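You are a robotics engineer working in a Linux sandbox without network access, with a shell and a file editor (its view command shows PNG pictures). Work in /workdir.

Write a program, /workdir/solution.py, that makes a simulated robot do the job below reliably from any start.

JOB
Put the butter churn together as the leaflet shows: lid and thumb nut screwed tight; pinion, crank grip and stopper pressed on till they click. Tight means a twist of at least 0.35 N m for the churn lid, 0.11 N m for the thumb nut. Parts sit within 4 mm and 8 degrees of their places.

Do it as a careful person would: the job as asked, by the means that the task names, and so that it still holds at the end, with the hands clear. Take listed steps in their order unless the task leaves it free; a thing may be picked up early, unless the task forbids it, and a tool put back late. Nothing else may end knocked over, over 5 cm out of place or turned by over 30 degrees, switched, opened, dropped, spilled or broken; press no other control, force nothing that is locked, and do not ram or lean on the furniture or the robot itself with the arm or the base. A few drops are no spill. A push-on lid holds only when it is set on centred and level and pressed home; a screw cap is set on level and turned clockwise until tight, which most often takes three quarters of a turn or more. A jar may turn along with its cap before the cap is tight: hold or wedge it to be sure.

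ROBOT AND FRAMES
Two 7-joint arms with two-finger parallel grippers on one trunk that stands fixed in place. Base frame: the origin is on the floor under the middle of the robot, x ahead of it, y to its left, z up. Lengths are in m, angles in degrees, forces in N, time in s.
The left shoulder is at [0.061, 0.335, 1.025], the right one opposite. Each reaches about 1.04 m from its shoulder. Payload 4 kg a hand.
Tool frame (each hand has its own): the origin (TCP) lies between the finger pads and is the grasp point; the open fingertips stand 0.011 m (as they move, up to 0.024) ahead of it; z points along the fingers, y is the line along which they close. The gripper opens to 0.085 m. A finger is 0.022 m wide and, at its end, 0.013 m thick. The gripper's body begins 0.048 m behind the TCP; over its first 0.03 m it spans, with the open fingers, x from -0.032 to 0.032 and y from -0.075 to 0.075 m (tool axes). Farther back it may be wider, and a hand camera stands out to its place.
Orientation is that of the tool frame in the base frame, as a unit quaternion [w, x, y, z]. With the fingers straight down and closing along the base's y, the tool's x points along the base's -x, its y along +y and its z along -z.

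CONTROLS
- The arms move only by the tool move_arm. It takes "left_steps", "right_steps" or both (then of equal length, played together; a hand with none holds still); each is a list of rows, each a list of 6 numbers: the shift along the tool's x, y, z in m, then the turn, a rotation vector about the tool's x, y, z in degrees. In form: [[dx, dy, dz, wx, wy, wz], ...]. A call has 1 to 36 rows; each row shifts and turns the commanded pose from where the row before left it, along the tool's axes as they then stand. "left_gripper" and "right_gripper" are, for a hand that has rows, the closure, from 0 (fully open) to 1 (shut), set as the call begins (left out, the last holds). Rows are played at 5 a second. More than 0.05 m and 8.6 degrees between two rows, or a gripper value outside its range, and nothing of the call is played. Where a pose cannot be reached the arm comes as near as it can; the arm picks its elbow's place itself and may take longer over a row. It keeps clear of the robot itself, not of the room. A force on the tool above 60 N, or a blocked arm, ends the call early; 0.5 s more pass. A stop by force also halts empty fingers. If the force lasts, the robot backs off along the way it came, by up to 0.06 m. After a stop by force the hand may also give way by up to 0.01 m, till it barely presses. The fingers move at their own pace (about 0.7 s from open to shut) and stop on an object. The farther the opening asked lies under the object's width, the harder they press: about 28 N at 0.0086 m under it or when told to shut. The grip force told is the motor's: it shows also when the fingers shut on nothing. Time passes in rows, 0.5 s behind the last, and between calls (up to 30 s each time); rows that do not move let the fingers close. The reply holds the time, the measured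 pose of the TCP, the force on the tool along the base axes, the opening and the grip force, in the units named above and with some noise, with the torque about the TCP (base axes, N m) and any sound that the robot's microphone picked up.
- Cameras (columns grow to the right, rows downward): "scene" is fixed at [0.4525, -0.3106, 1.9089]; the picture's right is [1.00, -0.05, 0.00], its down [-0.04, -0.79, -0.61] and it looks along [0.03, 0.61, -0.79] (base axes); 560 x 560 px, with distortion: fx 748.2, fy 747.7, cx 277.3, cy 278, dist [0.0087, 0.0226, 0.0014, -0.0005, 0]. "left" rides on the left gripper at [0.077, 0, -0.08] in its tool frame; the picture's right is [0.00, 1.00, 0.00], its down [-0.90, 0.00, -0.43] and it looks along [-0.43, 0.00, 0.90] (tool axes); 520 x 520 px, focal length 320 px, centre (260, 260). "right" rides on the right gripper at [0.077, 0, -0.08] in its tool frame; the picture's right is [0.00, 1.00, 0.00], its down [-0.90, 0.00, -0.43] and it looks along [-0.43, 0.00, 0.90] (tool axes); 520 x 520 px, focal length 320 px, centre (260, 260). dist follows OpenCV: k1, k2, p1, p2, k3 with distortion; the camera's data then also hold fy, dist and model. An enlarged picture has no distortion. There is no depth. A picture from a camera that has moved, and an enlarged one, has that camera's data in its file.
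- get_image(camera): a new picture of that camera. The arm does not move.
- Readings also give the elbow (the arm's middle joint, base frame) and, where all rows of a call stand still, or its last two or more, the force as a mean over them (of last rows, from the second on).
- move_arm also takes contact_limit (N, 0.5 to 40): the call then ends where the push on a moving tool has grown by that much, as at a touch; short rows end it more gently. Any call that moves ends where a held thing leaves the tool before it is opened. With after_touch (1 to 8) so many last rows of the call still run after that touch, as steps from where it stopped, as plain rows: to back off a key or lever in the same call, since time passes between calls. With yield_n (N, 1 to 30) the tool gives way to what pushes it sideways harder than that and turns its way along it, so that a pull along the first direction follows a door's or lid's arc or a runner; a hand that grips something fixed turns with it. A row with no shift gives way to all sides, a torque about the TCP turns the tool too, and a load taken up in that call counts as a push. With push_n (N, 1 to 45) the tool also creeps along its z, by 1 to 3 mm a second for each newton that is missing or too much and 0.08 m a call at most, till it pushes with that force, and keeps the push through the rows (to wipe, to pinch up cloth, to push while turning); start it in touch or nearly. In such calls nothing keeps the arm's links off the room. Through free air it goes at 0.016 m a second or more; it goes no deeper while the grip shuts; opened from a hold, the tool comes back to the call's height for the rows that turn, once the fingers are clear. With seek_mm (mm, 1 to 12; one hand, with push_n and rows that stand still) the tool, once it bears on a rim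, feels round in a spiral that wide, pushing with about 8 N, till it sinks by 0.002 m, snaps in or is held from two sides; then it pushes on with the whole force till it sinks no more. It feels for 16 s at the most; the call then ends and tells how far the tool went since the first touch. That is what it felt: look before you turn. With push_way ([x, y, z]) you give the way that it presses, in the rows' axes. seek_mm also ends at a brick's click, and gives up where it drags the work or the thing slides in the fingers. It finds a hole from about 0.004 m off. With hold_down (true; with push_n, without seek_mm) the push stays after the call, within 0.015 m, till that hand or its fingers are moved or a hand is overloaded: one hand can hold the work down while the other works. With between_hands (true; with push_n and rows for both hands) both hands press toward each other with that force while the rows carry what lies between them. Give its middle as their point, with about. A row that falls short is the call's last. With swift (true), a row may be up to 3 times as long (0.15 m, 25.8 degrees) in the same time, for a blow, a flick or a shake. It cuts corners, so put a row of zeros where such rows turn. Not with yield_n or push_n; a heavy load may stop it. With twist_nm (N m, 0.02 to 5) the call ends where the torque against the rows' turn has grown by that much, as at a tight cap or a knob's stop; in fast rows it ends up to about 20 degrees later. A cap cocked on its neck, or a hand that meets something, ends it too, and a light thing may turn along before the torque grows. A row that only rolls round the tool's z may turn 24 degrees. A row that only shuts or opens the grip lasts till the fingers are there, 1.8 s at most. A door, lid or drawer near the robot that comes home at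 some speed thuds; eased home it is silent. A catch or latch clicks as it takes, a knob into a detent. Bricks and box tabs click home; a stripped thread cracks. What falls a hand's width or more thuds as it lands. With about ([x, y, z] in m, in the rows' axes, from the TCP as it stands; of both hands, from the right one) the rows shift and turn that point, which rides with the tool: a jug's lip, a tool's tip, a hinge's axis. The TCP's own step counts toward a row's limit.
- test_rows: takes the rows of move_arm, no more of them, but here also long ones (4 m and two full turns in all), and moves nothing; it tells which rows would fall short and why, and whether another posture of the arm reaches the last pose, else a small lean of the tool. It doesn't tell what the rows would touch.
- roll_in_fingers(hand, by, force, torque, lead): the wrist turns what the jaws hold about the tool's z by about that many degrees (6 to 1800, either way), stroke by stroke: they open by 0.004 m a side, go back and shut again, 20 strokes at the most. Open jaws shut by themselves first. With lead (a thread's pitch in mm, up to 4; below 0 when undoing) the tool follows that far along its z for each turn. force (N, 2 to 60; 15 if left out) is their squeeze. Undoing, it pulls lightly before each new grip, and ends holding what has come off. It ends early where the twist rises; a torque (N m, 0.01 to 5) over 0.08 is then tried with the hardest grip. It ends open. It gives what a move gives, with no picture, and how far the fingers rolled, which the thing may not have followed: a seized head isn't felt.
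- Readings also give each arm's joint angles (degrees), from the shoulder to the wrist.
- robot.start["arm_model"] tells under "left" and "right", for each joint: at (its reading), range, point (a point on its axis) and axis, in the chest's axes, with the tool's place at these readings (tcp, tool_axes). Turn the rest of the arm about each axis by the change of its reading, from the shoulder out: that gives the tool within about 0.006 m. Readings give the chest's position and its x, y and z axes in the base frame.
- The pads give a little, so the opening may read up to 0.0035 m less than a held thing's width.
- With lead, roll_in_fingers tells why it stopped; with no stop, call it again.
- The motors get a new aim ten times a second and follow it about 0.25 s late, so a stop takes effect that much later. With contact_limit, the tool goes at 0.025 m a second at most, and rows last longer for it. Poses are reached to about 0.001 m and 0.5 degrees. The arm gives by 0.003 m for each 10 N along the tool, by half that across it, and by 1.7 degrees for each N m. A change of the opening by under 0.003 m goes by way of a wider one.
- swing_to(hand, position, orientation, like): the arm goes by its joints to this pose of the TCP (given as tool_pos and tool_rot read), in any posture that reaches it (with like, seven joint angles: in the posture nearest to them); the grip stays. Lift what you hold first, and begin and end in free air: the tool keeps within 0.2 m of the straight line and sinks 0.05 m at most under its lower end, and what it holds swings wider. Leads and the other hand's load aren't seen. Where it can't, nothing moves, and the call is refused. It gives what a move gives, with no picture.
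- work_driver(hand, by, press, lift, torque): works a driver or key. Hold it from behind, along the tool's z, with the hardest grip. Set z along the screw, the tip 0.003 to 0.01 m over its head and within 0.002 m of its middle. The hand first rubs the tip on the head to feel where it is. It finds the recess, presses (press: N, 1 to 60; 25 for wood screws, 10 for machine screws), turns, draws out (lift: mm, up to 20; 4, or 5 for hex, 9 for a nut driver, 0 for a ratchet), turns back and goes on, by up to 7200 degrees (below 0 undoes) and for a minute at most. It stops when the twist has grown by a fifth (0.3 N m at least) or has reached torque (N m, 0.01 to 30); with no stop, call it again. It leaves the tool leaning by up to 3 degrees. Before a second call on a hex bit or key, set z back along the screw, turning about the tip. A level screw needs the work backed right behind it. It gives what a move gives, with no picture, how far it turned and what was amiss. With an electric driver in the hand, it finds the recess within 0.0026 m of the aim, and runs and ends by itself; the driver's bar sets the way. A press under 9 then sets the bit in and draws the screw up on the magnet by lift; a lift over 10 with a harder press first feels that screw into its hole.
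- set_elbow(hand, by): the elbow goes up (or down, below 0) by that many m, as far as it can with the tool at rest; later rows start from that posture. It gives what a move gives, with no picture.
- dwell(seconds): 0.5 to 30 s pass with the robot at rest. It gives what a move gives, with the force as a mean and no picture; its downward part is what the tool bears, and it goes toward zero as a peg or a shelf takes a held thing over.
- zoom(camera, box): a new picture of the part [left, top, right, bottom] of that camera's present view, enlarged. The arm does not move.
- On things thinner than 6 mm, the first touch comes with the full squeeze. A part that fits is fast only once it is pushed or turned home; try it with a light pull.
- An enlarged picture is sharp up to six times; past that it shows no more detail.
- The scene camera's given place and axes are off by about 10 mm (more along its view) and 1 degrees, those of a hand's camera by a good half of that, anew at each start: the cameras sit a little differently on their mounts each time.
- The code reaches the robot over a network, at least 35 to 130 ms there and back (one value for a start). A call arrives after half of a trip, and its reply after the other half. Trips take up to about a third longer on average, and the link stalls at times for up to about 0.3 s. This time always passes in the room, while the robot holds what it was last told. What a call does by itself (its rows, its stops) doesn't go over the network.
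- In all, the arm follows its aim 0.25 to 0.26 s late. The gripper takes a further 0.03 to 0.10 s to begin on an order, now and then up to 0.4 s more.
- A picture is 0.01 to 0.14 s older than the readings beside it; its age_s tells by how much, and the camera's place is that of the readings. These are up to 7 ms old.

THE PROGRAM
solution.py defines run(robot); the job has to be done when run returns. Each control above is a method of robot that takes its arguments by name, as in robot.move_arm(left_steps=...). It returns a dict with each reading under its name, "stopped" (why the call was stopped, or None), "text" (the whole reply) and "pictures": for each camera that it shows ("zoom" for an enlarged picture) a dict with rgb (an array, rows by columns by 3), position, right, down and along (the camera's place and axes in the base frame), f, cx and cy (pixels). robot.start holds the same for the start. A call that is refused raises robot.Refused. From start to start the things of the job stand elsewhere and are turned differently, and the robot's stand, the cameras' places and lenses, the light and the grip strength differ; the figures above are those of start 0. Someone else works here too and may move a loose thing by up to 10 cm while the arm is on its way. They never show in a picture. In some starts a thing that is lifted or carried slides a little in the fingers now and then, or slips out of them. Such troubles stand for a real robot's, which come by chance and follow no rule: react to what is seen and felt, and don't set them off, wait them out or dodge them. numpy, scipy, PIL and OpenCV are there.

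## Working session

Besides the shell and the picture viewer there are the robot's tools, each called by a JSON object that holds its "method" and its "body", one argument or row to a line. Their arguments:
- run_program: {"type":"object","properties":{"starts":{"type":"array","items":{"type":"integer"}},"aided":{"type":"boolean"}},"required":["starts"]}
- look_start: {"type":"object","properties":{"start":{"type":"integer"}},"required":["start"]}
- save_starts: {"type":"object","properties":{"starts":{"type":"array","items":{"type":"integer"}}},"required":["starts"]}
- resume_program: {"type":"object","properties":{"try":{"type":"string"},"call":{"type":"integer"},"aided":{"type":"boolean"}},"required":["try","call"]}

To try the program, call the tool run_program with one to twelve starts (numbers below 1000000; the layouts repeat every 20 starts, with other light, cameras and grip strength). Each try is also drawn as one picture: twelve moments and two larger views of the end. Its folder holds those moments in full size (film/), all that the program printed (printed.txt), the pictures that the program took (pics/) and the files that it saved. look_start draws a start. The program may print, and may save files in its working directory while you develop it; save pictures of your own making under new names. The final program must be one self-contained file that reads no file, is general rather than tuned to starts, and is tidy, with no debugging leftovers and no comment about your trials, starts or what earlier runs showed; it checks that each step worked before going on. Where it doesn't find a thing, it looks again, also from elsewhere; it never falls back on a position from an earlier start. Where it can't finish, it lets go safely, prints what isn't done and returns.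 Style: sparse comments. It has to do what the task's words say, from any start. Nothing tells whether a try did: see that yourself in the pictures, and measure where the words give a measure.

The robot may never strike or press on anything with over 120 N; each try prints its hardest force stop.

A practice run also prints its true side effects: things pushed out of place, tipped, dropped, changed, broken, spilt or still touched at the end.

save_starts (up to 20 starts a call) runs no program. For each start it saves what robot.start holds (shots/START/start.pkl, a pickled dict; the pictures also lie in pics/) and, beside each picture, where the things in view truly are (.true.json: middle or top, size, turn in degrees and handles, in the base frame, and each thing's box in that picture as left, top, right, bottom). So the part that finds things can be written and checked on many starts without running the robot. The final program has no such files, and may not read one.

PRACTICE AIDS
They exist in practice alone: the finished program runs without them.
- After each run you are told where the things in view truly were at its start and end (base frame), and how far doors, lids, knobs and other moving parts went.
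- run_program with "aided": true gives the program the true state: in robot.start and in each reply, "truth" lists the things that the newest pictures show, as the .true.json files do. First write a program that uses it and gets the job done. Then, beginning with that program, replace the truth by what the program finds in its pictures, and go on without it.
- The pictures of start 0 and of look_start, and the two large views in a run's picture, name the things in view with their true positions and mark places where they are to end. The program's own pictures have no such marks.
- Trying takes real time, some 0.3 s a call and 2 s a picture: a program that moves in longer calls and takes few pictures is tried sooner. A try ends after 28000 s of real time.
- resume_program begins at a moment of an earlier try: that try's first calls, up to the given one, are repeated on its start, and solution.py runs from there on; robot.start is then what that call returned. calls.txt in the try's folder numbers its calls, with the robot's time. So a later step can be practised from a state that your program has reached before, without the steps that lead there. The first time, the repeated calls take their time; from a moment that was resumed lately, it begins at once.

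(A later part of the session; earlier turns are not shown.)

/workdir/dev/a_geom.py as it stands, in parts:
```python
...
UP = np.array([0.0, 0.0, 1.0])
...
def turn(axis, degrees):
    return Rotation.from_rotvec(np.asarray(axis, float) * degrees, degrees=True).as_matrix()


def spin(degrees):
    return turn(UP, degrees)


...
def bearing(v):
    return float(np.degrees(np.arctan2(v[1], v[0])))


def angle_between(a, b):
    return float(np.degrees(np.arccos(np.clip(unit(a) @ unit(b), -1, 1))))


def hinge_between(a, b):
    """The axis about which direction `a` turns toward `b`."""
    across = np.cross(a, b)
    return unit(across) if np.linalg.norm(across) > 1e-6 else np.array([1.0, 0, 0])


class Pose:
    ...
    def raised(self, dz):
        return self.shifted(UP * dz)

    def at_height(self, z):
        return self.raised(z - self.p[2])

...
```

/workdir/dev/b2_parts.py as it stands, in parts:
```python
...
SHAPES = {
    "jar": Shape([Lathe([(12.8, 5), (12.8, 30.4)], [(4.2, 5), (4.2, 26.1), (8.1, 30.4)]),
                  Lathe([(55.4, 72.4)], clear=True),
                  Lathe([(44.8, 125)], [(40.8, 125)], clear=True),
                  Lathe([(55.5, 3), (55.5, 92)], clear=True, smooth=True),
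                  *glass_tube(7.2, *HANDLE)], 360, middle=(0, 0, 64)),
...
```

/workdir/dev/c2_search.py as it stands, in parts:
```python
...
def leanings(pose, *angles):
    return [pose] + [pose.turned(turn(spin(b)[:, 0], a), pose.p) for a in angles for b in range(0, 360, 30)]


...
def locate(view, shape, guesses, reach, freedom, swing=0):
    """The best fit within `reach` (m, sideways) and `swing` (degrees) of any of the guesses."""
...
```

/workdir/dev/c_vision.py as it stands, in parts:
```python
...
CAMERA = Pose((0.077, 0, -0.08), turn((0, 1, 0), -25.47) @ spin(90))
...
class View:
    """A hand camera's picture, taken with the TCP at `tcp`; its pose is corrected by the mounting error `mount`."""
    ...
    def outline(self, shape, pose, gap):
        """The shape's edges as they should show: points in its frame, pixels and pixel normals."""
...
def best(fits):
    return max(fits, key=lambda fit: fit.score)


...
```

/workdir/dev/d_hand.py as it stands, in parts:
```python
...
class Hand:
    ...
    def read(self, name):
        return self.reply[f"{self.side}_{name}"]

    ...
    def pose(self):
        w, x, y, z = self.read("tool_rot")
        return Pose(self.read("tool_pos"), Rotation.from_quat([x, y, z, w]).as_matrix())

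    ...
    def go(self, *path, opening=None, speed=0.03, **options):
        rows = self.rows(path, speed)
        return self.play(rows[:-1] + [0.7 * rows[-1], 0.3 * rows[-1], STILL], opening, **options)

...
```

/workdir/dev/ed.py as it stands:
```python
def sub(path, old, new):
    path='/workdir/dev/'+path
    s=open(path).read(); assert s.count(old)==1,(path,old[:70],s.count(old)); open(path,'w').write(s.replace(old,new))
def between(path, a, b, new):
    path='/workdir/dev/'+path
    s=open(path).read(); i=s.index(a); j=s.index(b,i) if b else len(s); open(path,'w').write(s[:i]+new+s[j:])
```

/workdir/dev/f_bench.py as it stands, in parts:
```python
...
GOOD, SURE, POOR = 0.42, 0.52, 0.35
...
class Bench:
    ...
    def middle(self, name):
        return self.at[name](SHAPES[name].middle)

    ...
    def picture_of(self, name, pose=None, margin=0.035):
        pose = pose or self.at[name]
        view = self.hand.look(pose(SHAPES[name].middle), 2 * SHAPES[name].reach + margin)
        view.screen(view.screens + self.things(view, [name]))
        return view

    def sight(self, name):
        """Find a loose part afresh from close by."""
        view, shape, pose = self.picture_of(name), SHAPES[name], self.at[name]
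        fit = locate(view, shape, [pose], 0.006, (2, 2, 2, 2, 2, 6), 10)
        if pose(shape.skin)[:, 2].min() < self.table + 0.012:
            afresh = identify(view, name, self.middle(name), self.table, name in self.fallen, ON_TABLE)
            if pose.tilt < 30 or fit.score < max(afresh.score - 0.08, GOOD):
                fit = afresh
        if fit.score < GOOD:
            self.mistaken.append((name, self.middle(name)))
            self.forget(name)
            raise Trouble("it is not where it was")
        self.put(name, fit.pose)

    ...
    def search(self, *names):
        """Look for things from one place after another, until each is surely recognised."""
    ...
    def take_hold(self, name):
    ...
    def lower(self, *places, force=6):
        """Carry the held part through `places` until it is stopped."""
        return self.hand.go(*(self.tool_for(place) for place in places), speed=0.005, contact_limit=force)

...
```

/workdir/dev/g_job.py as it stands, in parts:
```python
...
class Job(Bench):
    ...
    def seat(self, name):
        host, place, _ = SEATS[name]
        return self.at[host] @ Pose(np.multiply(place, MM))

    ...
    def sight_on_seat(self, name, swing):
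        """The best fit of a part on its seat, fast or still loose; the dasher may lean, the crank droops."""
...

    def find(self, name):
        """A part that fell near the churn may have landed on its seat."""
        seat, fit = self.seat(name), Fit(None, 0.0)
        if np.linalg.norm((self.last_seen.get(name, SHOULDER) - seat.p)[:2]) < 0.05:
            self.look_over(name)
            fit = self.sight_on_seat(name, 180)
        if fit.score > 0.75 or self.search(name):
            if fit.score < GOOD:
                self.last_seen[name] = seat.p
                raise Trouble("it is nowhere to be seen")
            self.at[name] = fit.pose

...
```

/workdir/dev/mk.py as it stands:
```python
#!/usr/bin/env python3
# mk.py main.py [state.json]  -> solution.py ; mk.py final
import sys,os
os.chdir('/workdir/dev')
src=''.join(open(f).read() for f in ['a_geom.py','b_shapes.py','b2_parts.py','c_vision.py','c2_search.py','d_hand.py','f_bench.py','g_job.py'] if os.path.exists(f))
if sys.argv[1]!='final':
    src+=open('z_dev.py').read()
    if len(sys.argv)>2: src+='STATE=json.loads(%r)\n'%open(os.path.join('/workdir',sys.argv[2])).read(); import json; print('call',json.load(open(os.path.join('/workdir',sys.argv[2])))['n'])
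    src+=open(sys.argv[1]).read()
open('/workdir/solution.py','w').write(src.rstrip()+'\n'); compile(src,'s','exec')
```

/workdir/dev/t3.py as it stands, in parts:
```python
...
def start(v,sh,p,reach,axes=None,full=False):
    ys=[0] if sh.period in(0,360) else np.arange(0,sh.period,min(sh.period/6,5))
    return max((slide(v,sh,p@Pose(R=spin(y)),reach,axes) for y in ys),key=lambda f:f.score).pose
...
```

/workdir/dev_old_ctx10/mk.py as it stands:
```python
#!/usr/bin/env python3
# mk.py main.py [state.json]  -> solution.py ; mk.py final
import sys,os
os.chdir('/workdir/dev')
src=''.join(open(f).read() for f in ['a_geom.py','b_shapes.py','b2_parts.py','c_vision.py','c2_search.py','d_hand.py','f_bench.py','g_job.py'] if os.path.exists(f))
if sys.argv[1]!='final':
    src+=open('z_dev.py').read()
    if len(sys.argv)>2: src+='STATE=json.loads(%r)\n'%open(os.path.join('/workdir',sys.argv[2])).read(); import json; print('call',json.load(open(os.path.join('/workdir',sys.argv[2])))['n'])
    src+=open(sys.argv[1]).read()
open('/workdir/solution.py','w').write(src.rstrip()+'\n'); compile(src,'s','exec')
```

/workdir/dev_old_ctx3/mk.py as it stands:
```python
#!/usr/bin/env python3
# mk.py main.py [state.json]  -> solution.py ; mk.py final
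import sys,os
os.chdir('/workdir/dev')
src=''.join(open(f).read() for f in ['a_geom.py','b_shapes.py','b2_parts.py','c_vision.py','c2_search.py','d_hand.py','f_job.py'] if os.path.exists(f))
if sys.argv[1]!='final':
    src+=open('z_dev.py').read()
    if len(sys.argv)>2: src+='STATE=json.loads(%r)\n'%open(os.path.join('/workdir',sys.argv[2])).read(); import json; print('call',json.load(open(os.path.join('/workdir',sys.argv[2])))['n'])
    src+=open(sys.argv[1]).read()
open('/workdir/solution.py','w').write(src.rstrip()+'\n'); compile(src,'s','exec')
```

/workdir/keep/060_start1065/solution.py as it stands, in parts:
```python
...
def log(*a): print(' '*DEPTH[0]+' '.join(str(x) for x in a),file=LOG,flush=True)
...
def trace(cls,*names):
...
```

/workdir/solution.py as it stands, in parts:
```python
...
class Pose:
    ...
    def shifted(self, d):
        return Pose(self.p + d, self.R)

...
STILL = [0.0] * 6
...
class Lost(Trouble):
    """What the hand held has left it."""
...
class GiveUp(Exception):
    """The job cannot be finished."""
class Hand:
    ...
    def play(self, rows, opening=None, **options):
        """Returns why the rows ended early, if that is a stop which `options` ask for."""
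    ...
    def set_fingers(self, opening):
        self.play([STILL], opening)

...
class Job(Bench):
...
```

View /workdir/v/a.png

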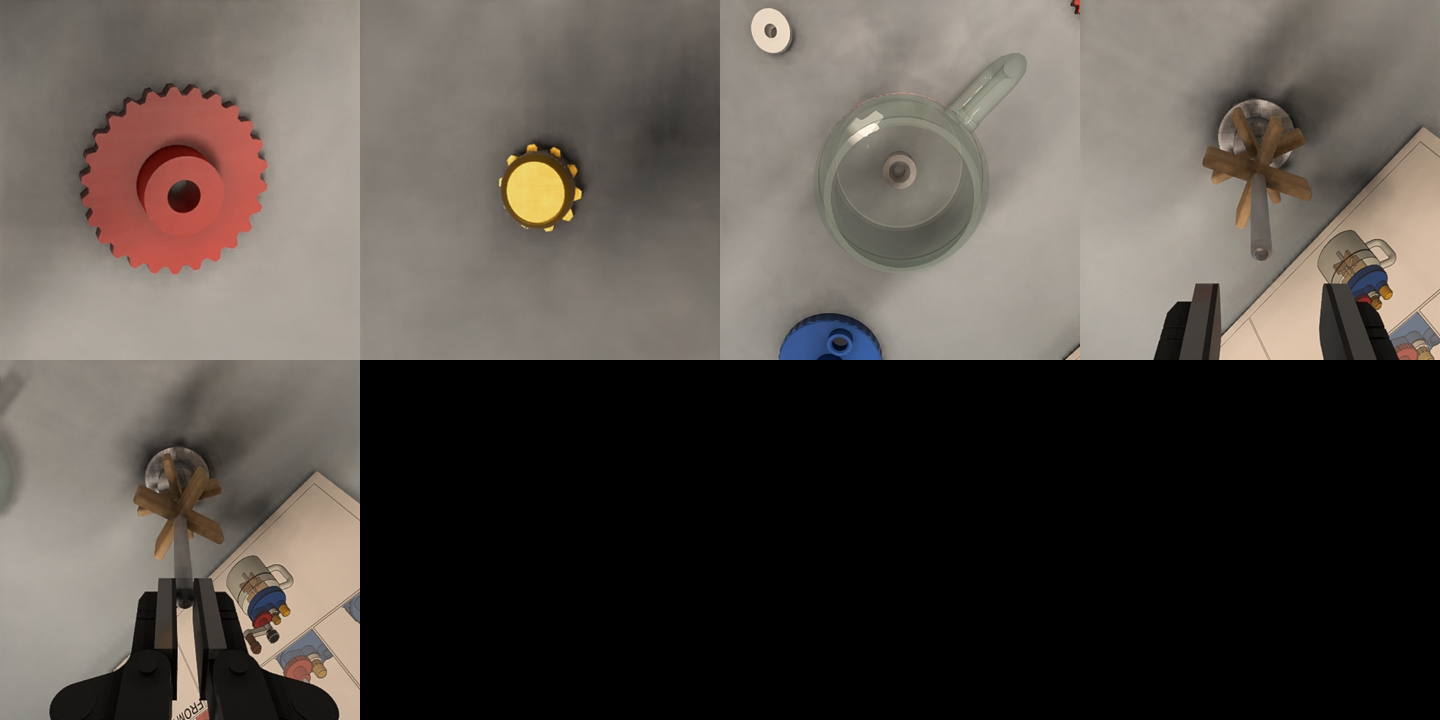

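```bash
cd /workdir && python3 - <<'EOF'
from PIL import Image
import glob
fs=sorted(glob.glob('runs/075_start246/pics/*png'))
k=[f for f in fs if 71<=int(f.split('/')[-1][:3])][:8]; print([f.split('/')[-1][:3] for f in k])
W=Image.new('RGB',(1440,720))
for i,f in enumerate(k): W.paste(Image.open(f).resize((360,360)),(i%4*360,i//4*360))
W.save('v/a.png')
EOF
grep -n "def leanings" -A8 solution.py; grep -n "def on_seat" -A10 solution.py; sed -n '1226,1322p' solution.py
```

```text
['075', '078', '079', '080', '082', '086', '087', '088']
569:def leanings(pose, *angles):
570-    return [pose] + [pose.turned(turn(spin(b)[:, 0], a), pose.p) for a in angles for b in range(0, 360, 30)]
571-
572-
573-def spins(shape, pose, swing, blur):
574-    """The pose turned about the upright through its middle, by up to `swing` degrees either way."""
575-    period = shape.period if abs(pose.axis[2]) > 0.99 else 360
576-    if period == 0:
577-        return [pose]
1439:    def on_seat(self, name):
1440-        off = self.seat(name).inv() @ self.at[name]
1441-        low, high = -0.009 if name in SCREWED else -0.004, 0.006 if name in PRESSED else 0.003
1442-        turned = name == "crank" and abs(off.yaw) > 20
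1443-        return np.hypot(*off.p[:2]) < 0.006 and low < off.p[2] < high and off.tilt < 9 and not turned
1444-
1445-    # ---- looking at the churn
1446-
1447-    def find_jar(self):
1448-        """What the hand holds may hide the handle, so the jar is taken to have kept its heading."""
1449-        heading = self.at["jar"].R
    # ---- picking up and putting down

    @property
    def load(self):
        return self.hand.pose @ self.in_hand

    @property
    def skew(self):
        return angle_between(self.in_hand.axis, -UP)

    def tool_for(self, place):
        return place @ self.in_hand.inv()

    def well_held(self):
        part = PARTS[self.held]
        off = self.in_hand.inv()(UP * tip_reach(part.width)) - part.tips
        centred = np.hypot(*off[:2]) < part.offset + 0.2 * MM * self.skew and -0.0045 < off[2] < 0.007
        return self.skew < part.skew and (self.held == "dasher" or centred and self.grip_score > POOR)

    def upright_grasps(self, name):
        """A crank with something against its arm has to be taken by its pin and moved first."""
        part, pose = PARTS[name], self.at[name]
        for yaw in range(0, 360, 10) if name == "crank" else ():
            tool = Pose(pose(part.waist) + UP * (tip_reach(part.waist_width) - 0.011), pointing(yaw))
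            yield 28, tool, part.waist_width + SPARE
        for yaw in (0, 180) if SHAPES[name].period == 360 else range(0, 360, 10):
            for lean in range(-32, 33, 8):
                R = pose.R @ pointing(yaw - pose.yaw * (SHAPES[name].period != 360), lean)
                tips = pose(part.tips + UP * 0.009 * abs(np.sin(np.radians(lean))))
                cost = abs(lean - 0.5) / 2 + 10 * (abs(lean) > part.skew)
                yield cost, Pose(tips - R[:, 2] * tip_reach(part.width), R), part.width + SPARE

    def pinches(self, name, point, width, toward):
        """Ways to close on a point of a fallen part, with the hand leaning `toward` that bearing or away from it."""
        boxes, skin = hand_boxes(width), self.at[name](SHAPES[name].skin)
        for yaw in (0, 180):
            for lean in range(-48, 72, 4):
                R = turn(spin(toward)[:, 1], lean) @ pointing(toward + yaw)
                tool = Pose(self.at[name](point) + R[:, 2] * (0.008 - tip_reach(width)), R)
                tool = tool.raised(max(self.table + 0.0015 - lowest(tool, boxes[:2]), 0))
                if lowest(tool, boxes[2:]) > self.table + 0.003 and clearance(tool, boxes[4:], skin) > -MM:
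                    yield lean, tool, width + SPARE

    def fallen_grasps(self, name):
        """The hand leans far toward the part's top, so as to lean the other way in standing it up.

        A part that lies against something may have to be taken by its ends and moved first."""
        part, shape, pose = PARTS[name], SHAPES[name], self.at[name]
        for top in range(0, 360, 15) if pose.tilt > 170 else [bearing(pose.axis)]:
            for lean, *grasp in self.pinches(name, part.waist, part.waist_width, top):
                yield (72 - lean) / 2, *grasp
        if pose.tilt < 120 and shape.reach < 0.03:
            for lean, *grasp in self.pinches(name, shape.middle, shape.height, bearing(pose.axis) + 90):
                yield 55 + abs(lean) / 4, *grasp

    def take_hold(self, name):
        hand = self.hand
        for _ in range(3):
            upright = self.at[name].tilt < 30
            grasps = self.upright_grasps if upright else self.fallen_grasps
            grasp, opening = self.choose(grasps(name), name)
            self.travel(backed(grasp, 0.06 * -grasp.axis[2]), opening)
            self.sight(name)
            nearest = min((tool for _, tool, wide in grasps(name) if wide == opening),
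                          key=lambda tool: np.linalg.norm(tool.R - grasp.R), default=Pose())
            if ((self.at[name].tilt < 30) == upright and np.linalg.norm(nearest.p - grasp.p) < 0.012
                    and np.linalg.norm(nearest.R - grasp.R) < 0.3):
                break
        else:
            raise Trouble("it does not stay in place")
        hand.go(backed(nearest, 0.04 * -grasp.axis[2]), contact_limit=6)
        if hand.go(nearest, speed=0.005, contact_limit=6):
            raise Trouble("the fingers met something")
        self.close_on(name, opening - SPARE)

    def close_on(self, name, width):
        self.hand.set_fingers(0)
        if abs(self.hand.opening - width) > 0.004:
            self.hand.set_fingers(max(width, self.hand.opening) + 0.02)
            raise Trouble("the fingers missed it")
        self.held, self.in_hand = name, self.hand.pose.inv() @ self.at[name]
        self.grip_score, self.misses = SURE + 0.1, 0

    def pick(self, name):
        self.take_hold(name)
        self.hand.go(self.hand.aim.raised(0.03), speed=0.015)
        self.check_grip()

    def release(self, spare=0.012):
        if self.hand.read("ft_force")[2] > 3:
            self.hand.press(1)
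        self.at[self.held] = self.load
        self.held, self.seated = None, False
        self.hand.set_fingers(self.hand.opening + spare)

    def lose(self):
        if self.held:
```

View /workdir/v/a.png

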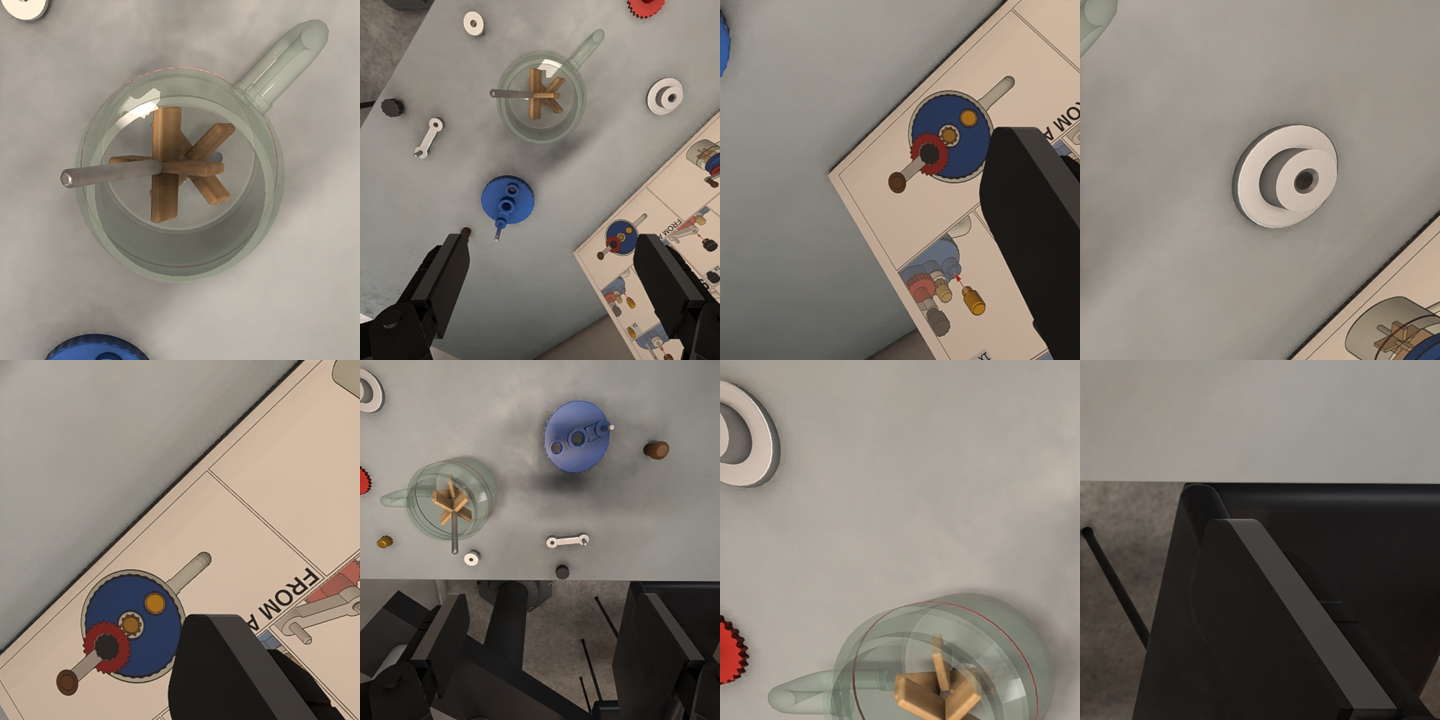

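```bash
cd /workdir && sed -n '458,462p;496,512p;578,612p' solution.py; sed -n '994,1103p' solution.py; grep -n "def look_over" -A5 solution.py; grep -n "^SPARE\|SPARE =\|POOR.*=\|^ON_TABLE" solution.py; cat dev/e19.py | cut -c1-200
```

```text
def refine(views, shape, pose, freedom, axes=None, widths=(1.5, 0.8, 0.4, 0.3), hinge=None):
    """Pull the shape's edges onto the pictures' edges.

    `freedom` is how far it may be off along and about `axes` (mm, degrees); widths are in mm.

def slide(view, shape, pose, reach, axes=None, blur=0.5 * MM):
    """Try the shape's outline at every shift within `reach` along the first two `axes`."""
    axes = np.eye(3) if axes is None else axes
    P, _, N = view.outline(shape, pose, 1.6 * max(edge_gap(shape), 1.5 * blur))
    if len(P) < 12:
        return Fit(pose, 0.0)
    middle = pose(shape.middle)
    pitch = max(blur, 1 / view.scale(middle), reach / 25)
    ticks = np.arange(-int(reach / pitch), int(reach / pitch) + 1) * pitch
    shifts = np.dstack(np.meshgrid(ticks, ticks)).reshape(-1, 2) @ axes[:, :2].T
    x, y, z = np.float32(view.pose.inv()(pose(P)).T)[:, None] + np.float32(shifts @ view.pose.R).T[..., None]
    u, v = (w / z * np.float32(view.f) + np.float32(c) for w, c in zip((x, y), view.centre))
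    field = cv2.remap(view.edge_field(max(1, round(pitch * view.scale(middle)))), u, v, cv2.INTER_LINEAR)
    across = np.column_stack([N[:, 0] ** 2 - N[:, 1] ** 2, 2 * N[:, 0] * N[:, 1]])
    scores = np.einsum("ij,j", field.reshape(len(shifts), -1), np.float32(across).ravel())
    return Fit(pose.shifted(shifts[np.argmax(scores)]), float(scores.max()) / max(len(P), ENOUGH_POINTS / 2))
    step = min(max(np.degrees(3 * blur / shape.reach), 2), period / 4)
    count = int(min(swing, period / 2) / step)
    return [pose.turned(spin(k * step), pose(shape.middle)) for k in range(-count, count + 1)]


def locate(view, shape, guesses, reach, freedom, swing=0):
    """The best fit within `reach` (m, sideways) and `swing` (degrees) of any of the guesses."""
    blur = np.clip(reach / 16, 0.5 * MM, max(MM, shape.reach / 30))
    starts = [slide(view, shape, pose, reach, blur=blur) for guess in guesses
              for pose in spins(shape, guess, swing, blur)]
    starts.sort(key=lambda start: -start.score)
    widths = np.array([1.5, 1, 0.7, 0.4, 0.3]) * np.linspace(max(1, 1.3 * blur / MM), 1, 5)
    return best(refine([view], shape, start.pose, freedom, widths=widths) for start in starts[:4])


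def resting(name, R, point, floor):
    """The thing with its middle over `point`, turned by R and lying on `floor`; the dasher stands in its block."""
    shape = SHAPES[name]
    lift = BLOCK_FOOT * (name == "dasher") if R[2, 2] > 0.999 else -(shape.skin @ R[2]).min()
    return Pose((*(point - R @ shape.middle)[:2], floor + lift), R)


def identify(view, name, point, floor, fallen, freedom, doubt=0.0):
    """The best fit of a thing that rests near `point`, upright or, if it may have `fallen`, in any way."""
    shape, upright = SHAPES[name], resting(name, np.eye(3), point, floor)
    guesses, play = (leanings(upright, 3.2), ROUGHLY) if fallen and name == "dasher" else ([upright], freedom)
    reach = max(0.004 + 0.6 * shape.reach, doubt)
    fits = [locate(view, shape, guesses, reach, play, 180)]
    if fallen:
        lying = [resting(name, spin(yaw) @ R, point, floor) for R in PARTS[name].rests for yaw in range(0, 360, 90)]
        fits.append(best(locate(view, shape, [pose], reach, ROUGHLY, 48) for pose in lying))
        fits += [propped(view, name, fit, floor) for fit in fits if 0.25 < fit.score and best(fits).score < 0.8]
    return best(fits)


    def __init__(self, robot):
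        self.robot = robot
        self.hand = Hand(robot, "left")
        self.table = 0.74
        self.at, self.last_seen, self.views = {}, {}, {}
        self.churn, self.fallen, self.astray = ["jar"], set(), False
        self.first_places, self.mistaken, self.awkward, self.chosen = [], [], [], Pose()
        self.held, self.in_hand, self.grip_score, self.seated, self.misses = None, None, 0.0, False, 0

    def middle(self, name):
        return self.at[name](SHAPES[name].middle)

    def top_of_churn(self):
        return max(self.at[name](SHAPES[name].skin)[:, 2].max() for name in self.churn)

    def put(self, name, pose):
        """Note where a thing is; the churn moves as one, and the block with the dasher that stands in it."""
        if name in ("jar", "lid") and name in self.churn and name in self.at:
            move = pose @ self.at[name].inv()
            self.at.update({other: move @ self.at[other] for other in self.churn})
        if name == "dasher" and pose.tilt < 6:
            self.at["block"] = Pose(pose.p).at_height(self.table)
        self.at[name] = pose

    def forget(self, name):
        self.last_seen[name] = self.middle(name)
        if name in self.churn:
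            self.astray = True
        else:
            del self.at[name]
            self.fallen.add(name)

    # ---- moving about

    def obstacles(self, *but):
        return np.vstack([np.zeros((1, 3))] + [pose(SHAPES[name].skin) for name, pose in self.at.items()
                                               if name not in but and name != self.held])

    def route(self, goal, opening):
        """Rise only as far as the things on the way ask: a load plumb, an empty hand along its axis."""
        here, points = self.hand.aim, self.obstacles()
        boxes = hand_boxes(max(opening or 0, self.hand.opening),
                           self.in_hand(SHAPES[self.held].skin) if self.held else None)
        floor = self.table + 0.012 + max([0.044] + [SHAPES[name].height for name in SHAPES if name not in self.at])
        floor = max(floor, self.top_of_churn() + 0.012) if self.astray else floor
        points = points[points[:, 2] > floor - 0.02]

        def lifted(tool, z):
            return within_reach(tool.at_height(z) if self.held else backed(tool, z - tool.p[2]))

        def free_height(tool, keep):
            z = tool.p[2] + max(floor - lowest(tool, boxes), 0 if keep else -1)
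            while z < self.table + 0.45 and clearance(lifted(tool, z), boxes, points) < 0.02:
                z += 0.015
            return z

        def column(tool, z):
            return [lifted(tool, h) for h in np.arange(tool.p[2] + 0.05, z - 0.01, 0.05)]

        stops = [here, goal]
        if min(here.tilt, goal.tilt) < 155 and abs(swing_between(here, goal)) > 40:
            stops = [here, plumb(here), plumb(goal), goal]
        tools = [here] + [tool for a, b in zip(stops, stops[1:]) for tool in glide(a, b)]
        steps = np.arange(len(tools))
        heights = np.array([free_height(tool, not self.held or k in (0, steps[-1])) for k, tool in enumerate(tools)])
        heights = (heights - 0.045 * np.abs(steps[:, None] - steps)).max(axis=1)
        path = [lifted(tool, z) for tool, z in zip(tools, heights)]
        return column(here, heights[0]) + path[:1], path[1:] + column(goal, heights[-1])[::-1] + [goal]

    def travel(self, goal, opening=None):
        """Go to `goal`; empty fingers take the `opening` on the way."""
        opening = None if self.held else opening
        self.hand.lift_elbow(0.06)
        rise, onward = self.route(goal, opening)
        if rise[-1].p[2] < self.hand.aim.p[2] + 0.002:
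            rise = []
        if opening and rise:
            self.hand.go(*rise)
        self.hand.go(*([] if opening else rise), *onward, opening=opening)
        self.hand.lift_elbow(0.06)

    def sticks_out(self, tool):
        """Whether a leaning hand would put wrist or elbow near the other hand, or outside the known free space."""
        area, elbow = outline_of(self.first_places + [SHOULDER, PARKED.p]), elbow_of(tool, -tool.axis)
        return (min(depth_in(area, elbow), depth_in(area, wrist_of(tool))) < min(depth_in(area, tool.p), 0) - 0.05
                or np.linalg.norm((elbow - PARKED.p)[:2]) < 0.2)

    def merit(self, tool, opening, points):
        """How good a place this is for the hand: room about it, the camera on the robot's side, little lean."""
        turned, boxes = wrist_turn(tool), hand_boxes(opening)
        if not workable(tool) or tool.tilt < 170 and self.sticks_out(tool):
            return -np.inf
        near = points[np.linalg.norm(points - tool.p, axis=1) < 0.35]
        room = min(0.012, *(clearance(pose, boxes, near[near[:, 2] > lowest(pose, boxes)])
                            for pose in [tool] + way_out(tool, self.table + 0.24 - tool.p[2]))) / MM
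        failures = sum(int(np.linalg.norm(tool.R - other.R) < 0.5) + int(abs(tool.R[:, 1] @ other.R[:, 1]) > 0.95)
                       for other in self.awkward if np.linalg.norm(tool.p - other.p) < 0.02)
        return (room + 4 * min(room - 3, 0) + 10 * min(room, 0) - max(0, -70 - turned) / 25 - abs(turned + 40) / 200
                - (180 - tool.tilt) / 20 - 7 * failures)

    def choose(self, options, *but):
        """The best of the (cost, tool, opening, ...) options for the hand, which may touch the things `but`."""
        top, chosen, points = -np.inf, None, self.obstacles(*but)
        for cost, *option in sorted(options, key=lambda option: option[0]):
            if 12 - cost < top:
                break
            value = self.merit(*option[:2], points) - cost
            if value > top:
                top, chosen = value, option
        if chosen is None:
1502:    def look_over(self, name):
1503-        """Go above a seat and sight the churn, which work on it may have dragged."""
1504-        self.travel(above(self.seat(name).p, self.table + 0.3), WIDEST)
1505-        if "lid" in self.churn:
1506-            self.sight_churn("lid", 20)
1507-
517:ON_TABLE, ROUGHLY = (3, 3, 0.05, 0, 0, 6), (4, 4, 2, 1, 1, 8)
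967:GOOD, SURE, POOR = 0.42, 0.52, 0.35
968:SPARE = 0.022
# stress: drop parts onto the edges of their neighbours
_pick=Job.pick; DROPPED=set(); RNG=[None]
def pick(self,name):
    _pick(self,name)
    if RNG[0] is None: RNG[0]=np.random.default_rng(int(self.robot.start['left_tool_pos'][0]*1e4))
    rng=RNG[0]
    if name in DROPPED or name in ('dasher','lid') or rng.random()>0.6: DROPPED.add(name); return
    DROPPED.add(name)
    others=[n for n in self.at if n not in self.churn and n!=name and distance_out(self.at[n].p)<0.66]
    other=min(others,key=lambda n:np.linalg.norm(self.middle(n)-self.load.p)-0.1*(n=='block'))
    a=rng.uniform(0,360); r=min(SHAPES[other].reach,0.026)+rng.uniform(0.2,0.8)*min(SHAPES[name].reach,0.025)
    spot=self.middle(other)+spin(a)[:,0]*r; spot[2]=self.table+SHAPES[other].height+0.02+SHAPES[name].middle[2]
    self.travel(within_reach(self.hand.aim.shifted(spot-self.load(SHAPES[name].middle))))
    log('STRESS drop',name,'on',other); EVENTS.append(f'[{name}>{other}@{SPY[0].n}]')
    self.hand.set_fingers(self.hand.opening+0.025); self.hand.play([STILL]*5)
    raise Lost('stress')
Job.pick=pick
```

```bash
cd /workdir && python3 - <<'EOF'
exec(open('/workdir/dev/ed.py').read())
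sub('c2_search.py','''def spins(shape, pose, swing, blur):''','''def leanings_in(jar):
    """Ways for the dasher to stand beside its bearing, its shaft against the jar's rim."""
    for way in map(spin, range(0, 360, 15)):
        for R in (way @ turn((0, 1, 0), tilt) for tilt in (14, 20, 26, 32)):
            foot = jar.p + way @ (0.037, 0, 0.125) - R[:, 2] * 0.12 / R[2, 2]
            yield from (Pose(foot, R @ spin(roll)) for roll in range(0, 90, 10))


def spins(shape, pose, swing, blur):''')
sub('f_bench.py','''    def top_of_churn(self):''','''    def in_jar(self, name):
        return name == "dasher" and np.linalg.norm((self.middle(name) - self.at["jar"].p)[:2]) < 0.04

    def stands(self, name):
        return self.at[name].tilt < 30 or self.in_jar(name)

    def top_of_churn(self):''')
sub('f_bench.py','''        if pose(shape.skin)[:, 2].min() < self.table + 0.012:
''','''        if pose(shape.skin)[:, 2].min() < self.table + 0.012 and not self.in_jar(name):
''')
sub('f_bench.py','''                tips = pose(part.tips + UP * 0.009 * abs(np.sin(np.radians(lean))))
''','''                tips = pose(part.tips + UP * (0.009 * abs(np.sin(np.radians(lean))) + 0.016 * self.in_jar(name)))
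''')
sub('f_bench.py',"            upright = self.at[name].tilt < 30\n","            upright = self.stands(name)\n")
sub('f_bench.py',"            if ((self.at[name].tilt < 30) == upright and","            if (self.stands(name) == upright and")
sub('f_bench.py','''    def pick(self, name):
        self.take_hold(name)
        self.hand.go(self.hand.aim.raised(0.03), speed=0.015)
''','''    def right_dasher(self):
        """Lift its foot over the bearing and stand it up, with the paddles in the middle of the jar."""
        load, jar = self.load, self.at["jar"]
        for foot in (Pose(p).at_height(self.table + 0.038).p for p in (load.p, jar.p)):
            axis = jar.raised(0.105).p - foot
            self.lower(Pose(foot, turn(hinge_between(load.axis, axis), angle_between(load.axis, axis)) @ load.R))

    def pick(self, name):
        self.take_hold(name)
        if self.in_jar(name):
            self.right_dasher()
        else:
            self.hand.go(self.hand.aim.raised(0.03), speed=0.015)
''')
sub('g_job.py','''    def find(self, name):
        """A part that fell near the churn may have landed on its seat."""''','''    def sight_in_jar(self):
        view, shape = self.picture_of("dasher", self.seat("dasher"), 0.07), SHAPES["dasher"]
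        rough = locate(view, shape, leanings_in(self.at["jar"]), 0.03, (4, 4, 0.5, 3, 3, 6))
        return locate(view, shape, leanings(rough.pose, 2, 4), 0.008, (2, 2, 0.5, 2, 2, 4), 6)

    def find(self, name):
        """A part that fell near the churn may have landed on its seat, the dasher also beside it."""''')
sub('g_job.py','''            fit = self.sight_on_seat(name, 180)
        if fit.score > 0.75 or self.search(name):
''','''            fit = self.sight_on_seat(name, 180)
            if name == "dasher" and fit.score < SURE:
                fit = best([fit, self.sight_in_jar()])
        if fit.score > (SURE if name == "dasher" else 0.75) or self.search(name):
''')
EOF
python3 dev/mk.py final; cat > /tmp/inj.py <<'EOF'
import sys,glob,json,time,numpy as np,cv2
sys.path.insert(0,'/workdir'); import solution as S
from PIL import Image
ims=[]
for n in ('075','061'):
    f=f'/workdir/runs/075_start246/pics/{n}_zoom.json'
    d=json.load(open(f)); pic=dict(d); pic['rgb']=np.array(Image.open(f[:-4]+'png').convert('RGB'))
    axes=np.column_stack([d[k] for k in('right','down','along')]); R=axes@S.CAMERA.R.T
    v=S.View(pic,np.array(d['position'])-R@S.CAMERA.p,S.Pose())
    jar=S.locate(v,S.SHAPES['jar'],[S.Pose((0.5187,0.49,0.74),S.spin(-45))],0.02,(3,3,5,0,0,6)); print('jar',jar.pose.p,jar.score)
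    sh=S.SHAPES['dasher']; t=time.time()
    r=S.locate(v,sh,S.leanings_in(jar.pose),0.03,(4,4,0.5,3,3,6)); t1=time.time()
    f=S.locate(v,sh,S.leanings(r.pose,2,4),0.008,(2,2,0.5,2,2,4),6)
    for x in (r,f): print(n,'%.2f'%x.score,np.round((x.pose.p-jar.pose.p)*1e3),'tilt %.1f way %.0f'%(x.pose.tilt,S.bearing(x.pose.axis)))
    print('time %.1f %.1f'%(t1-t,time.time()-t1))
    im=pic['rgb'].copy()
    for u in v.outline(sh,f.pose,0.002)[1]: cv2.circle(im,tuple(int(round(a)) for a in u),1,(255,0,0),-1)
    ims.append(im)
Image.fromarray(ims[0]).save('/workdir/v/a.png')
EOF
python3 /tmp/inj.py
```

```text
jar [0.52029936 0.49618845 0.74497653] 0.6333170527887343
075 0.63 [ 3. 25.  6.] tilt 27.9 way -103
075 0.63 [ 3. 25.  6.] tilt 27.9 way -103
time 7.4 1.2
jar [0.52039545 0.49600984 0.74465382] 0.7100711357609888
061 0.21 [-21.  15.   6.] tilt 21.1 way 147
061 0.24 [-24.  20.   6.] tilt 17.6 way 154
time 7.1 1.3
```

View /workdir/v/a.png

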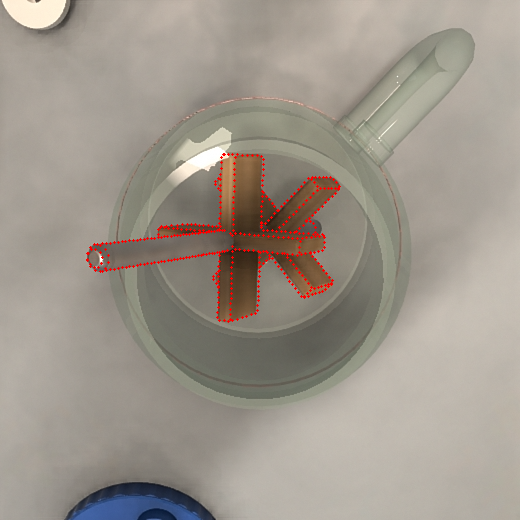

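```bash
cd /workdir && cat > dev/e24.py <<'EOF'
# stress: drop the dasher into the jar off centre (3 times), stop after the dasher
_ins=Job.insist_on_grip; N=[0]; RNG=[None]
def insist(self):
    _ins(self)
    if RNG[0] is None: RNG[0]=np.random.default_rng(int(self.robot.start['left_tool_pos'][0]*1e4))
    if self.held=='dasher' and N[0]<3:
        N[0]+=1; rng=RNG[0]; a=rng.uniform(0,360); r=rng.uniform(0.008,0.03)
        spot=self.at['jar'].p+spin(a)[:,0]*r; spot[2]=self.load.p[2]
        self.hand.go(self.hand.aim.shifted(spot-self.load.p))
        log('STRESS drop',r,a); EVENTS.append(f'[{r*1e3:.0f}@{SPY[0].n}]')
        self.hand.set_fingers(self.hand.opening+0.025); self.hand.play([STILL]*5)
        raise Lost('stress')
Job.insist_on_grip=insist
_pick=Job.pick
def pick(self,name):
    if name=='lid': raise GiveUp('dasher only')
    if self.in_jar(name): EVENTS.append('in jar %.0f'%self.at[name].tilt)
    _pick(self,name)
Job.pick=pick
trace(Job,'sight_in_jar','right_dasher')
EOF
python3 dev/mk.py e24.py; rm -rf runs/075_start246/pics/[1-9]*
```

```text
(no output)
```

{"method": "run_program", "body": {
  "starts": [314,315,316,317,318],
  "aided": true
}}

```text
start 314: the program ran to its end; ended at 285 s after 151 calls; force stops 0; side effects: none; picture: runs/076_start314/film.png
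truly, at the start (base frame, m): churn jar middle [0.538, 0.544, 0.802], turned -23.0 degrees; churn dasher middle [0.403, 0.639, 0.829], turned 50.0 degrees; shaft bush middle [0.389, 0.528, 0.75], turned 39.0 degrees; drive gear middle [0.281, 0.589, 0.752], turned 37.0 degrees; churn crank middle [0.481, 0.319, 0.756], turned -32.0 degrees; churn lid middle [0.691, 0.356, 0.782], turned -23.0 degrees; pinion gear middle [0.432, 0.481, 0.75], turned 23.0 degrees; thumb nut middle [0.562, 0.294, 0.751], turned 55.0 degrees; crank grip middle [0.78, 0.287, 0.762], turned 18.0 degrees; stopper middle [0.285, 0.668, 0.754], turned 50.0 degrees; dasher block middle [0.403, 0.639, 0.754], turned 50.0 degrees
truly, at the end (base frame, m): churn jar middle [0.538, 0.544, 0.802], turned -23.0 degrees; churn dasher middle [0.562, 0.543, 0.851], turned -124.0 degrees; shaft bush middle [0.389, 0.528, 0.75], turned 39.0 degrees; drive gear middle [0.281, 0.589, 0.752], turned 37.0 degrees; churn crank middle [0.481, 0.319, 0.756], turned -32.0 degrees; churn lid middle [0.691, 0.356, 0.782], turned -23.0 degrees; pinion gear middle [0.432, 0.481, 0.75], turned 23.0 degrees; thumb nut middle [0.562, 0.294, 0.751], turned 55.0 degrees; crank grip middle [0.78, 0.287, 0.762], turned 18.0 degrees; stopper middle [0.285, 0.668, 0.754], turned 50.0 degrees; dasher block middle [0.403, 0.639, 0.754], turned 50.0 degrees
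Stopped: dasher only. Not fitted: lid, bush, pinion, gear, crank, nut, grip, stopper
[20@63]; dasher@65:L stress; in jar 29; [27@80]; dasher@82:L stress; in jar 27; [9@97]; dasher@99:L stress; in jar 13; lid@150:G dasher only

start 315: the program ran to its end; ended at 1519 s after 441 calls; force stops 0; side effects: none; picture: runs/076_start315/film.png
truly, at the start (base frame, m): churn jar middle [0.52, 0.503, 0.802], turned -17.0 degrees; churn dasher middle [0.458, 0.659, 0.829], turned 42.0 degrees; shaft bush middle [0.344, 0.557, 0.75], turned 47.0 degrees; drive gear middle [0.372, 0.627, 0.752], turned 52.0 degrees; churn crank middle [0.616, 0.344, 0.756], turned -54.0 degrees; churn lid middle [0.753, 0.417, 0.782], turned 10.0 degrees; pinion gear middle [0.334, 0.457, 0.75], turned 41.0 degrees; thumb nut middle [0.614, 0.239, 0.751], turned 51.0 degrees; crank grip middle [0.739, 0.22, 0.762], turned 27.0 degrees; stopper middle [0.329, 0.685, 0.754], turned 81.0 degrees; dasher block middle [0.458, 0.659, 0.754], turned 42.0 degrees; churn leaflet middle [0.666, 0.772, 0.873], turned -44.0 degrees
truly, at the end (base frame, m): churn jar middle [0.521, 0.503, 0.802], turned -17.0 degrees; churn dasher middle [0.563, 0.496, 0.879], turned 0.0 degrees; shaft bush middle [0.344, 0.557, 0.75], turned 47.0 degrees; drive gear middle [0.372, 0.627, 0.752], turned 52.0 degrees; churn crank middle [0.616, 0.344, 0.756], turned -54.0 degrees; churn lid middle [0.753, 0.417, 0.782], turned 10.0 degrees; pinion gear middle [0.334, 0.457, 0.75], turned 41.0 degrees; thumb nut middle [0.614, 0.239, 0.751], turned 51.0 degrees; crank grip middle [0.739, 0.22, 0.762], turned 27.0 degrees; stopper middle [0.329, 0.685, 0.754], turned 81.0 degrees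; dasher block middle [0.458, 0.659, 0.754], turned 42.0 degrees
Stopped: it is nowhere to be seen. Not fitted: dasher, lid, bush, pinion, gear, crank, nut, grip, stopper
[21@55]; dasher@57:L stress; in jar 24; [12@72]; dasher@74:L stress; dasher@101:T it is nowhere to be seen; dasher@132:T it is nowhere to be seen; dasher@163:T it is nowhere to be seen; dasher@196:T it is nowhere to be seen; dasher@226:T it is nowhere to be seen; dasher@258:T it is nowhere to be seen; dasher@285:T it is nowhere to be seen; dasher@317:T it is nowhere to be seen; dasher@347:T it is nowhere to be seen; dasher@378:T it is nowhere to be seen; dasher@408:T it is nowhere to be seen; dasher@440:T it is nowhere to be seen

start 316: the program ran to its end; ended at 229 s after 157 calls; force stops 0; side effects: none; picture: runs/076_start316/film.png
truly, at the start (base frame, m): churn jar middle [0.513, 0.526, 0.802], turned -60.0 degrees; churn dasher middle [0.402, 0.619, 0.829], turned 49.0 degrees; shaft bush middle [0.422, 0.459, 0.75], turned 71.0 degrees; drive gear middle [0.283, 0.602, 0.752], turned 24.0 degrees; churn crank middle [0.511, 0.282, 0.756], turned -34.0 degrees; churn lid middle [0.668, 0.368, 0.782], turned -56.0 degrees; pinion gear middle [0.379, 0.423, 0.75], turned 39.0 degrees; thumb nut middle [0.664, 0.237, 0.751], turned 66.0 degrees; crank grip middle [0.638, 0.162, 0.762], turned 82.0 degrees; stopper middle [0.36, 0.702, 0.754], turned 63.0 degrees; dasher block middle [0.402, 0.619, 0.754], turned 49.0 degrees; churn leaflet middle [0.753, 0.753, 0.873], turned -51.0 degrees
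truly, at the end (base frame, m): churn jar middle [0.514, 0.526, 0.802], turned -60.0 degrees; churn dasher middle [0.528, 0.503, 0.828], turned 179.0 degrees; shaft bush middle [0.422, 0.459, 0.75], turned 71.0 degrees; drive gear middle [0.283, 0.602, 0.752], turned 24.0 degrees; churn crank middle [0.511, 0.282, 0.756], turned -34.0 degrees; churn lid middle [0.668, 0.368, 0.782], turned -56.0 degrees; pinion gear middle [0.379, 0.423, 0.75], turned 39.0 degrees; thumb nut middle [0.664, 0.237, 0.751], turned 66.0 degrees; crank grip middle [0.638, 0.162, 0.762], turned 82.0 degrees; stopper middle [0.36, 0.702, 0.754], turned 63.0 degrees; dasher block middle [0.402, 0.619, 0.754], turned 49.0 degrees
Stopped: dasher only. Not fitted: lid, bush, pinion, gear, crank, nut, grip, stopper
[11@95]; dasher@97:L stress; in jar 30; [28@112]; dasher@114:L stress; in jar 21; [15@129]; dasher@131:L stress; in jar 9; lid@156:G dasher only

start 317: the program ran to its end; ended at 228 s after 140 calls; force stops 0; side effects: none; picture: runs/076_start317/film.png
truly, at the start (base frame, m): churn jar middle [0.579, 0.514, 0.802], turned -51.0 degrees; churn dasher middle [0.457, 0.612, 0.829], turned 77.0 degrees; shaft bush middle [0.388, 0.464, 0.75], turned 43.0 degrees; drive gear middle [0.292, 0.626, 0.752], turned 31.0 degrees; churn crank middle [0.444, 0.4, 0.756], turned -39.0 degrees; churn lid middle [0.682, 0.381, 0.782], turned -36.0 degrees; pinion gear middle [0.36, 0.656, 0.75], turned 61.0 degrees; thumb nut middle [0.659, 0.268, 0.751], turned 62.0 degrees; crank grip middle [0.701, 0.159, 0.762], turned 50.0 degrees; stopper middle [0.396, 0.722, 0.754], turned 50.0 degrees; dasher block middle [0.457, 0.612, 0.754], turned 77.0 degrees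; churn leaflet middle [0.817, 0.666, 0.873], turned -38.0 degrees
truly, at the end (base frame, m): churn jar middle [0.579, 0.513, 0.802], turned -50.0 degrees; churn dasher middle [0.595, 0.493, 0.828], turned -93.0 degrees; shaft bush middle [0.388, 0.464, 0.75], turned 43.0 degrees; drive gear middle [0.292, 0.626, 0.752], turned 31.0 degrees; churn crank middle [0.444, 0.4, 0.756], turned -39.0 degrees; churn lid middle [0.682, 0.381, 0.782], turned -36.0 degrees; pinion gear middle [0.36, 0.656, 0.75], turned 61.0 degrees; thumb nut middle [0.659, 0.268, 0.751], turned 62.0 degrees; crank grip middle [0.701, 0.159, 0.762], turned 50.0 degrees; stopper middle [0.396, 0.722, 0.754], turned 50.0 degrees; dasher block middle [0.457, 0.612, 0.754], turned 77.0 degrees
Stopped: dasher only. Not fitted: lid, bush, pinion, gear, crank, nut, grip, stopper
[28@72]; dasher@74:L stress; in jar 21; [17@92]; dasher@94:L stress; in jar 20; [18@109]; dasher@111:L stress; in jar 21; lid@138:G dasher only

start 318: the program ran to its end; ended at 136 s after 96 calls; force stops 0; side effects: none; picture: runs/076_start318/film.png
truly, at the start (base frame, m): churn jar middle [0.548, 0.502, 0.802], turned -38.0 degrees; churn dasher middle [0.384, 0.6, 0.829], turned 65.0 degrees; shaft bush middle [0.407, 0.444, 0.75], turned 12.0 degrees; drive gear middle [0.226, 0.617, 0.752], turned 68.0 degrees; churn crank middle [0.483, 0.377, 0.756], turned -32.0 degrees; churn lid middle [0.699, 0.403, 0.782], turned -30.0 degrees; pinion gear middle [0.302, 0.521, 0.75], turned 12.0 degrees; thumb nut middle [0.664, 0.303, 0.751], turned 52.0 degrees; crank grip middle [0.574, 0.263, 0.762], turned 67.0 degrees; stopper middle [0.41, 0.691, 0.754], turned 70.0 degrees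; dasher block middle [0.384, 0.6, 0.754], turned 65.0 degrees
truly, at the end (base frame, m): churn jar middle [0.549, 0.502, 0.802], turned -38.0 degrees; churn dasher middle [0.569, 0.486, 0.828], turned 18.0 degrees; shaft bush middle [0.407, 0.444, 0.75], turned 12.0 degrees; drive gear middle [0.226, 0.617, 0.752], turned 68.0 degrees; churn crank middle [0.483, 0.377, 0.756], turned -32.0 degrees; churn lid middle [0.699, 0.403, 0.782], turned -30.0 degrees; pinion gear middle [0.302, 0.521, 0.75], turned 12.0 degrees; thumb nut middle [0.664, 0.303, 0.751], turned 52.0 degrees; crank grip middle [0.574, 0.263, 0.762], turned 67.0 degrees; stopper middle [0.41, 0.691, 0.754], turned 70.0 degrees; dasher block middle [0.384, 0.6, 0.754], turned 65.0 degrees
Stopped: dasher only. Not fitted: lid, bush, pinion, gear, crank, nut, grip, stopper
[30@72]; dasher@74:L stress; in jar 22; [22@89]; dasher@91:L stress; lid@95:G dasher only
```

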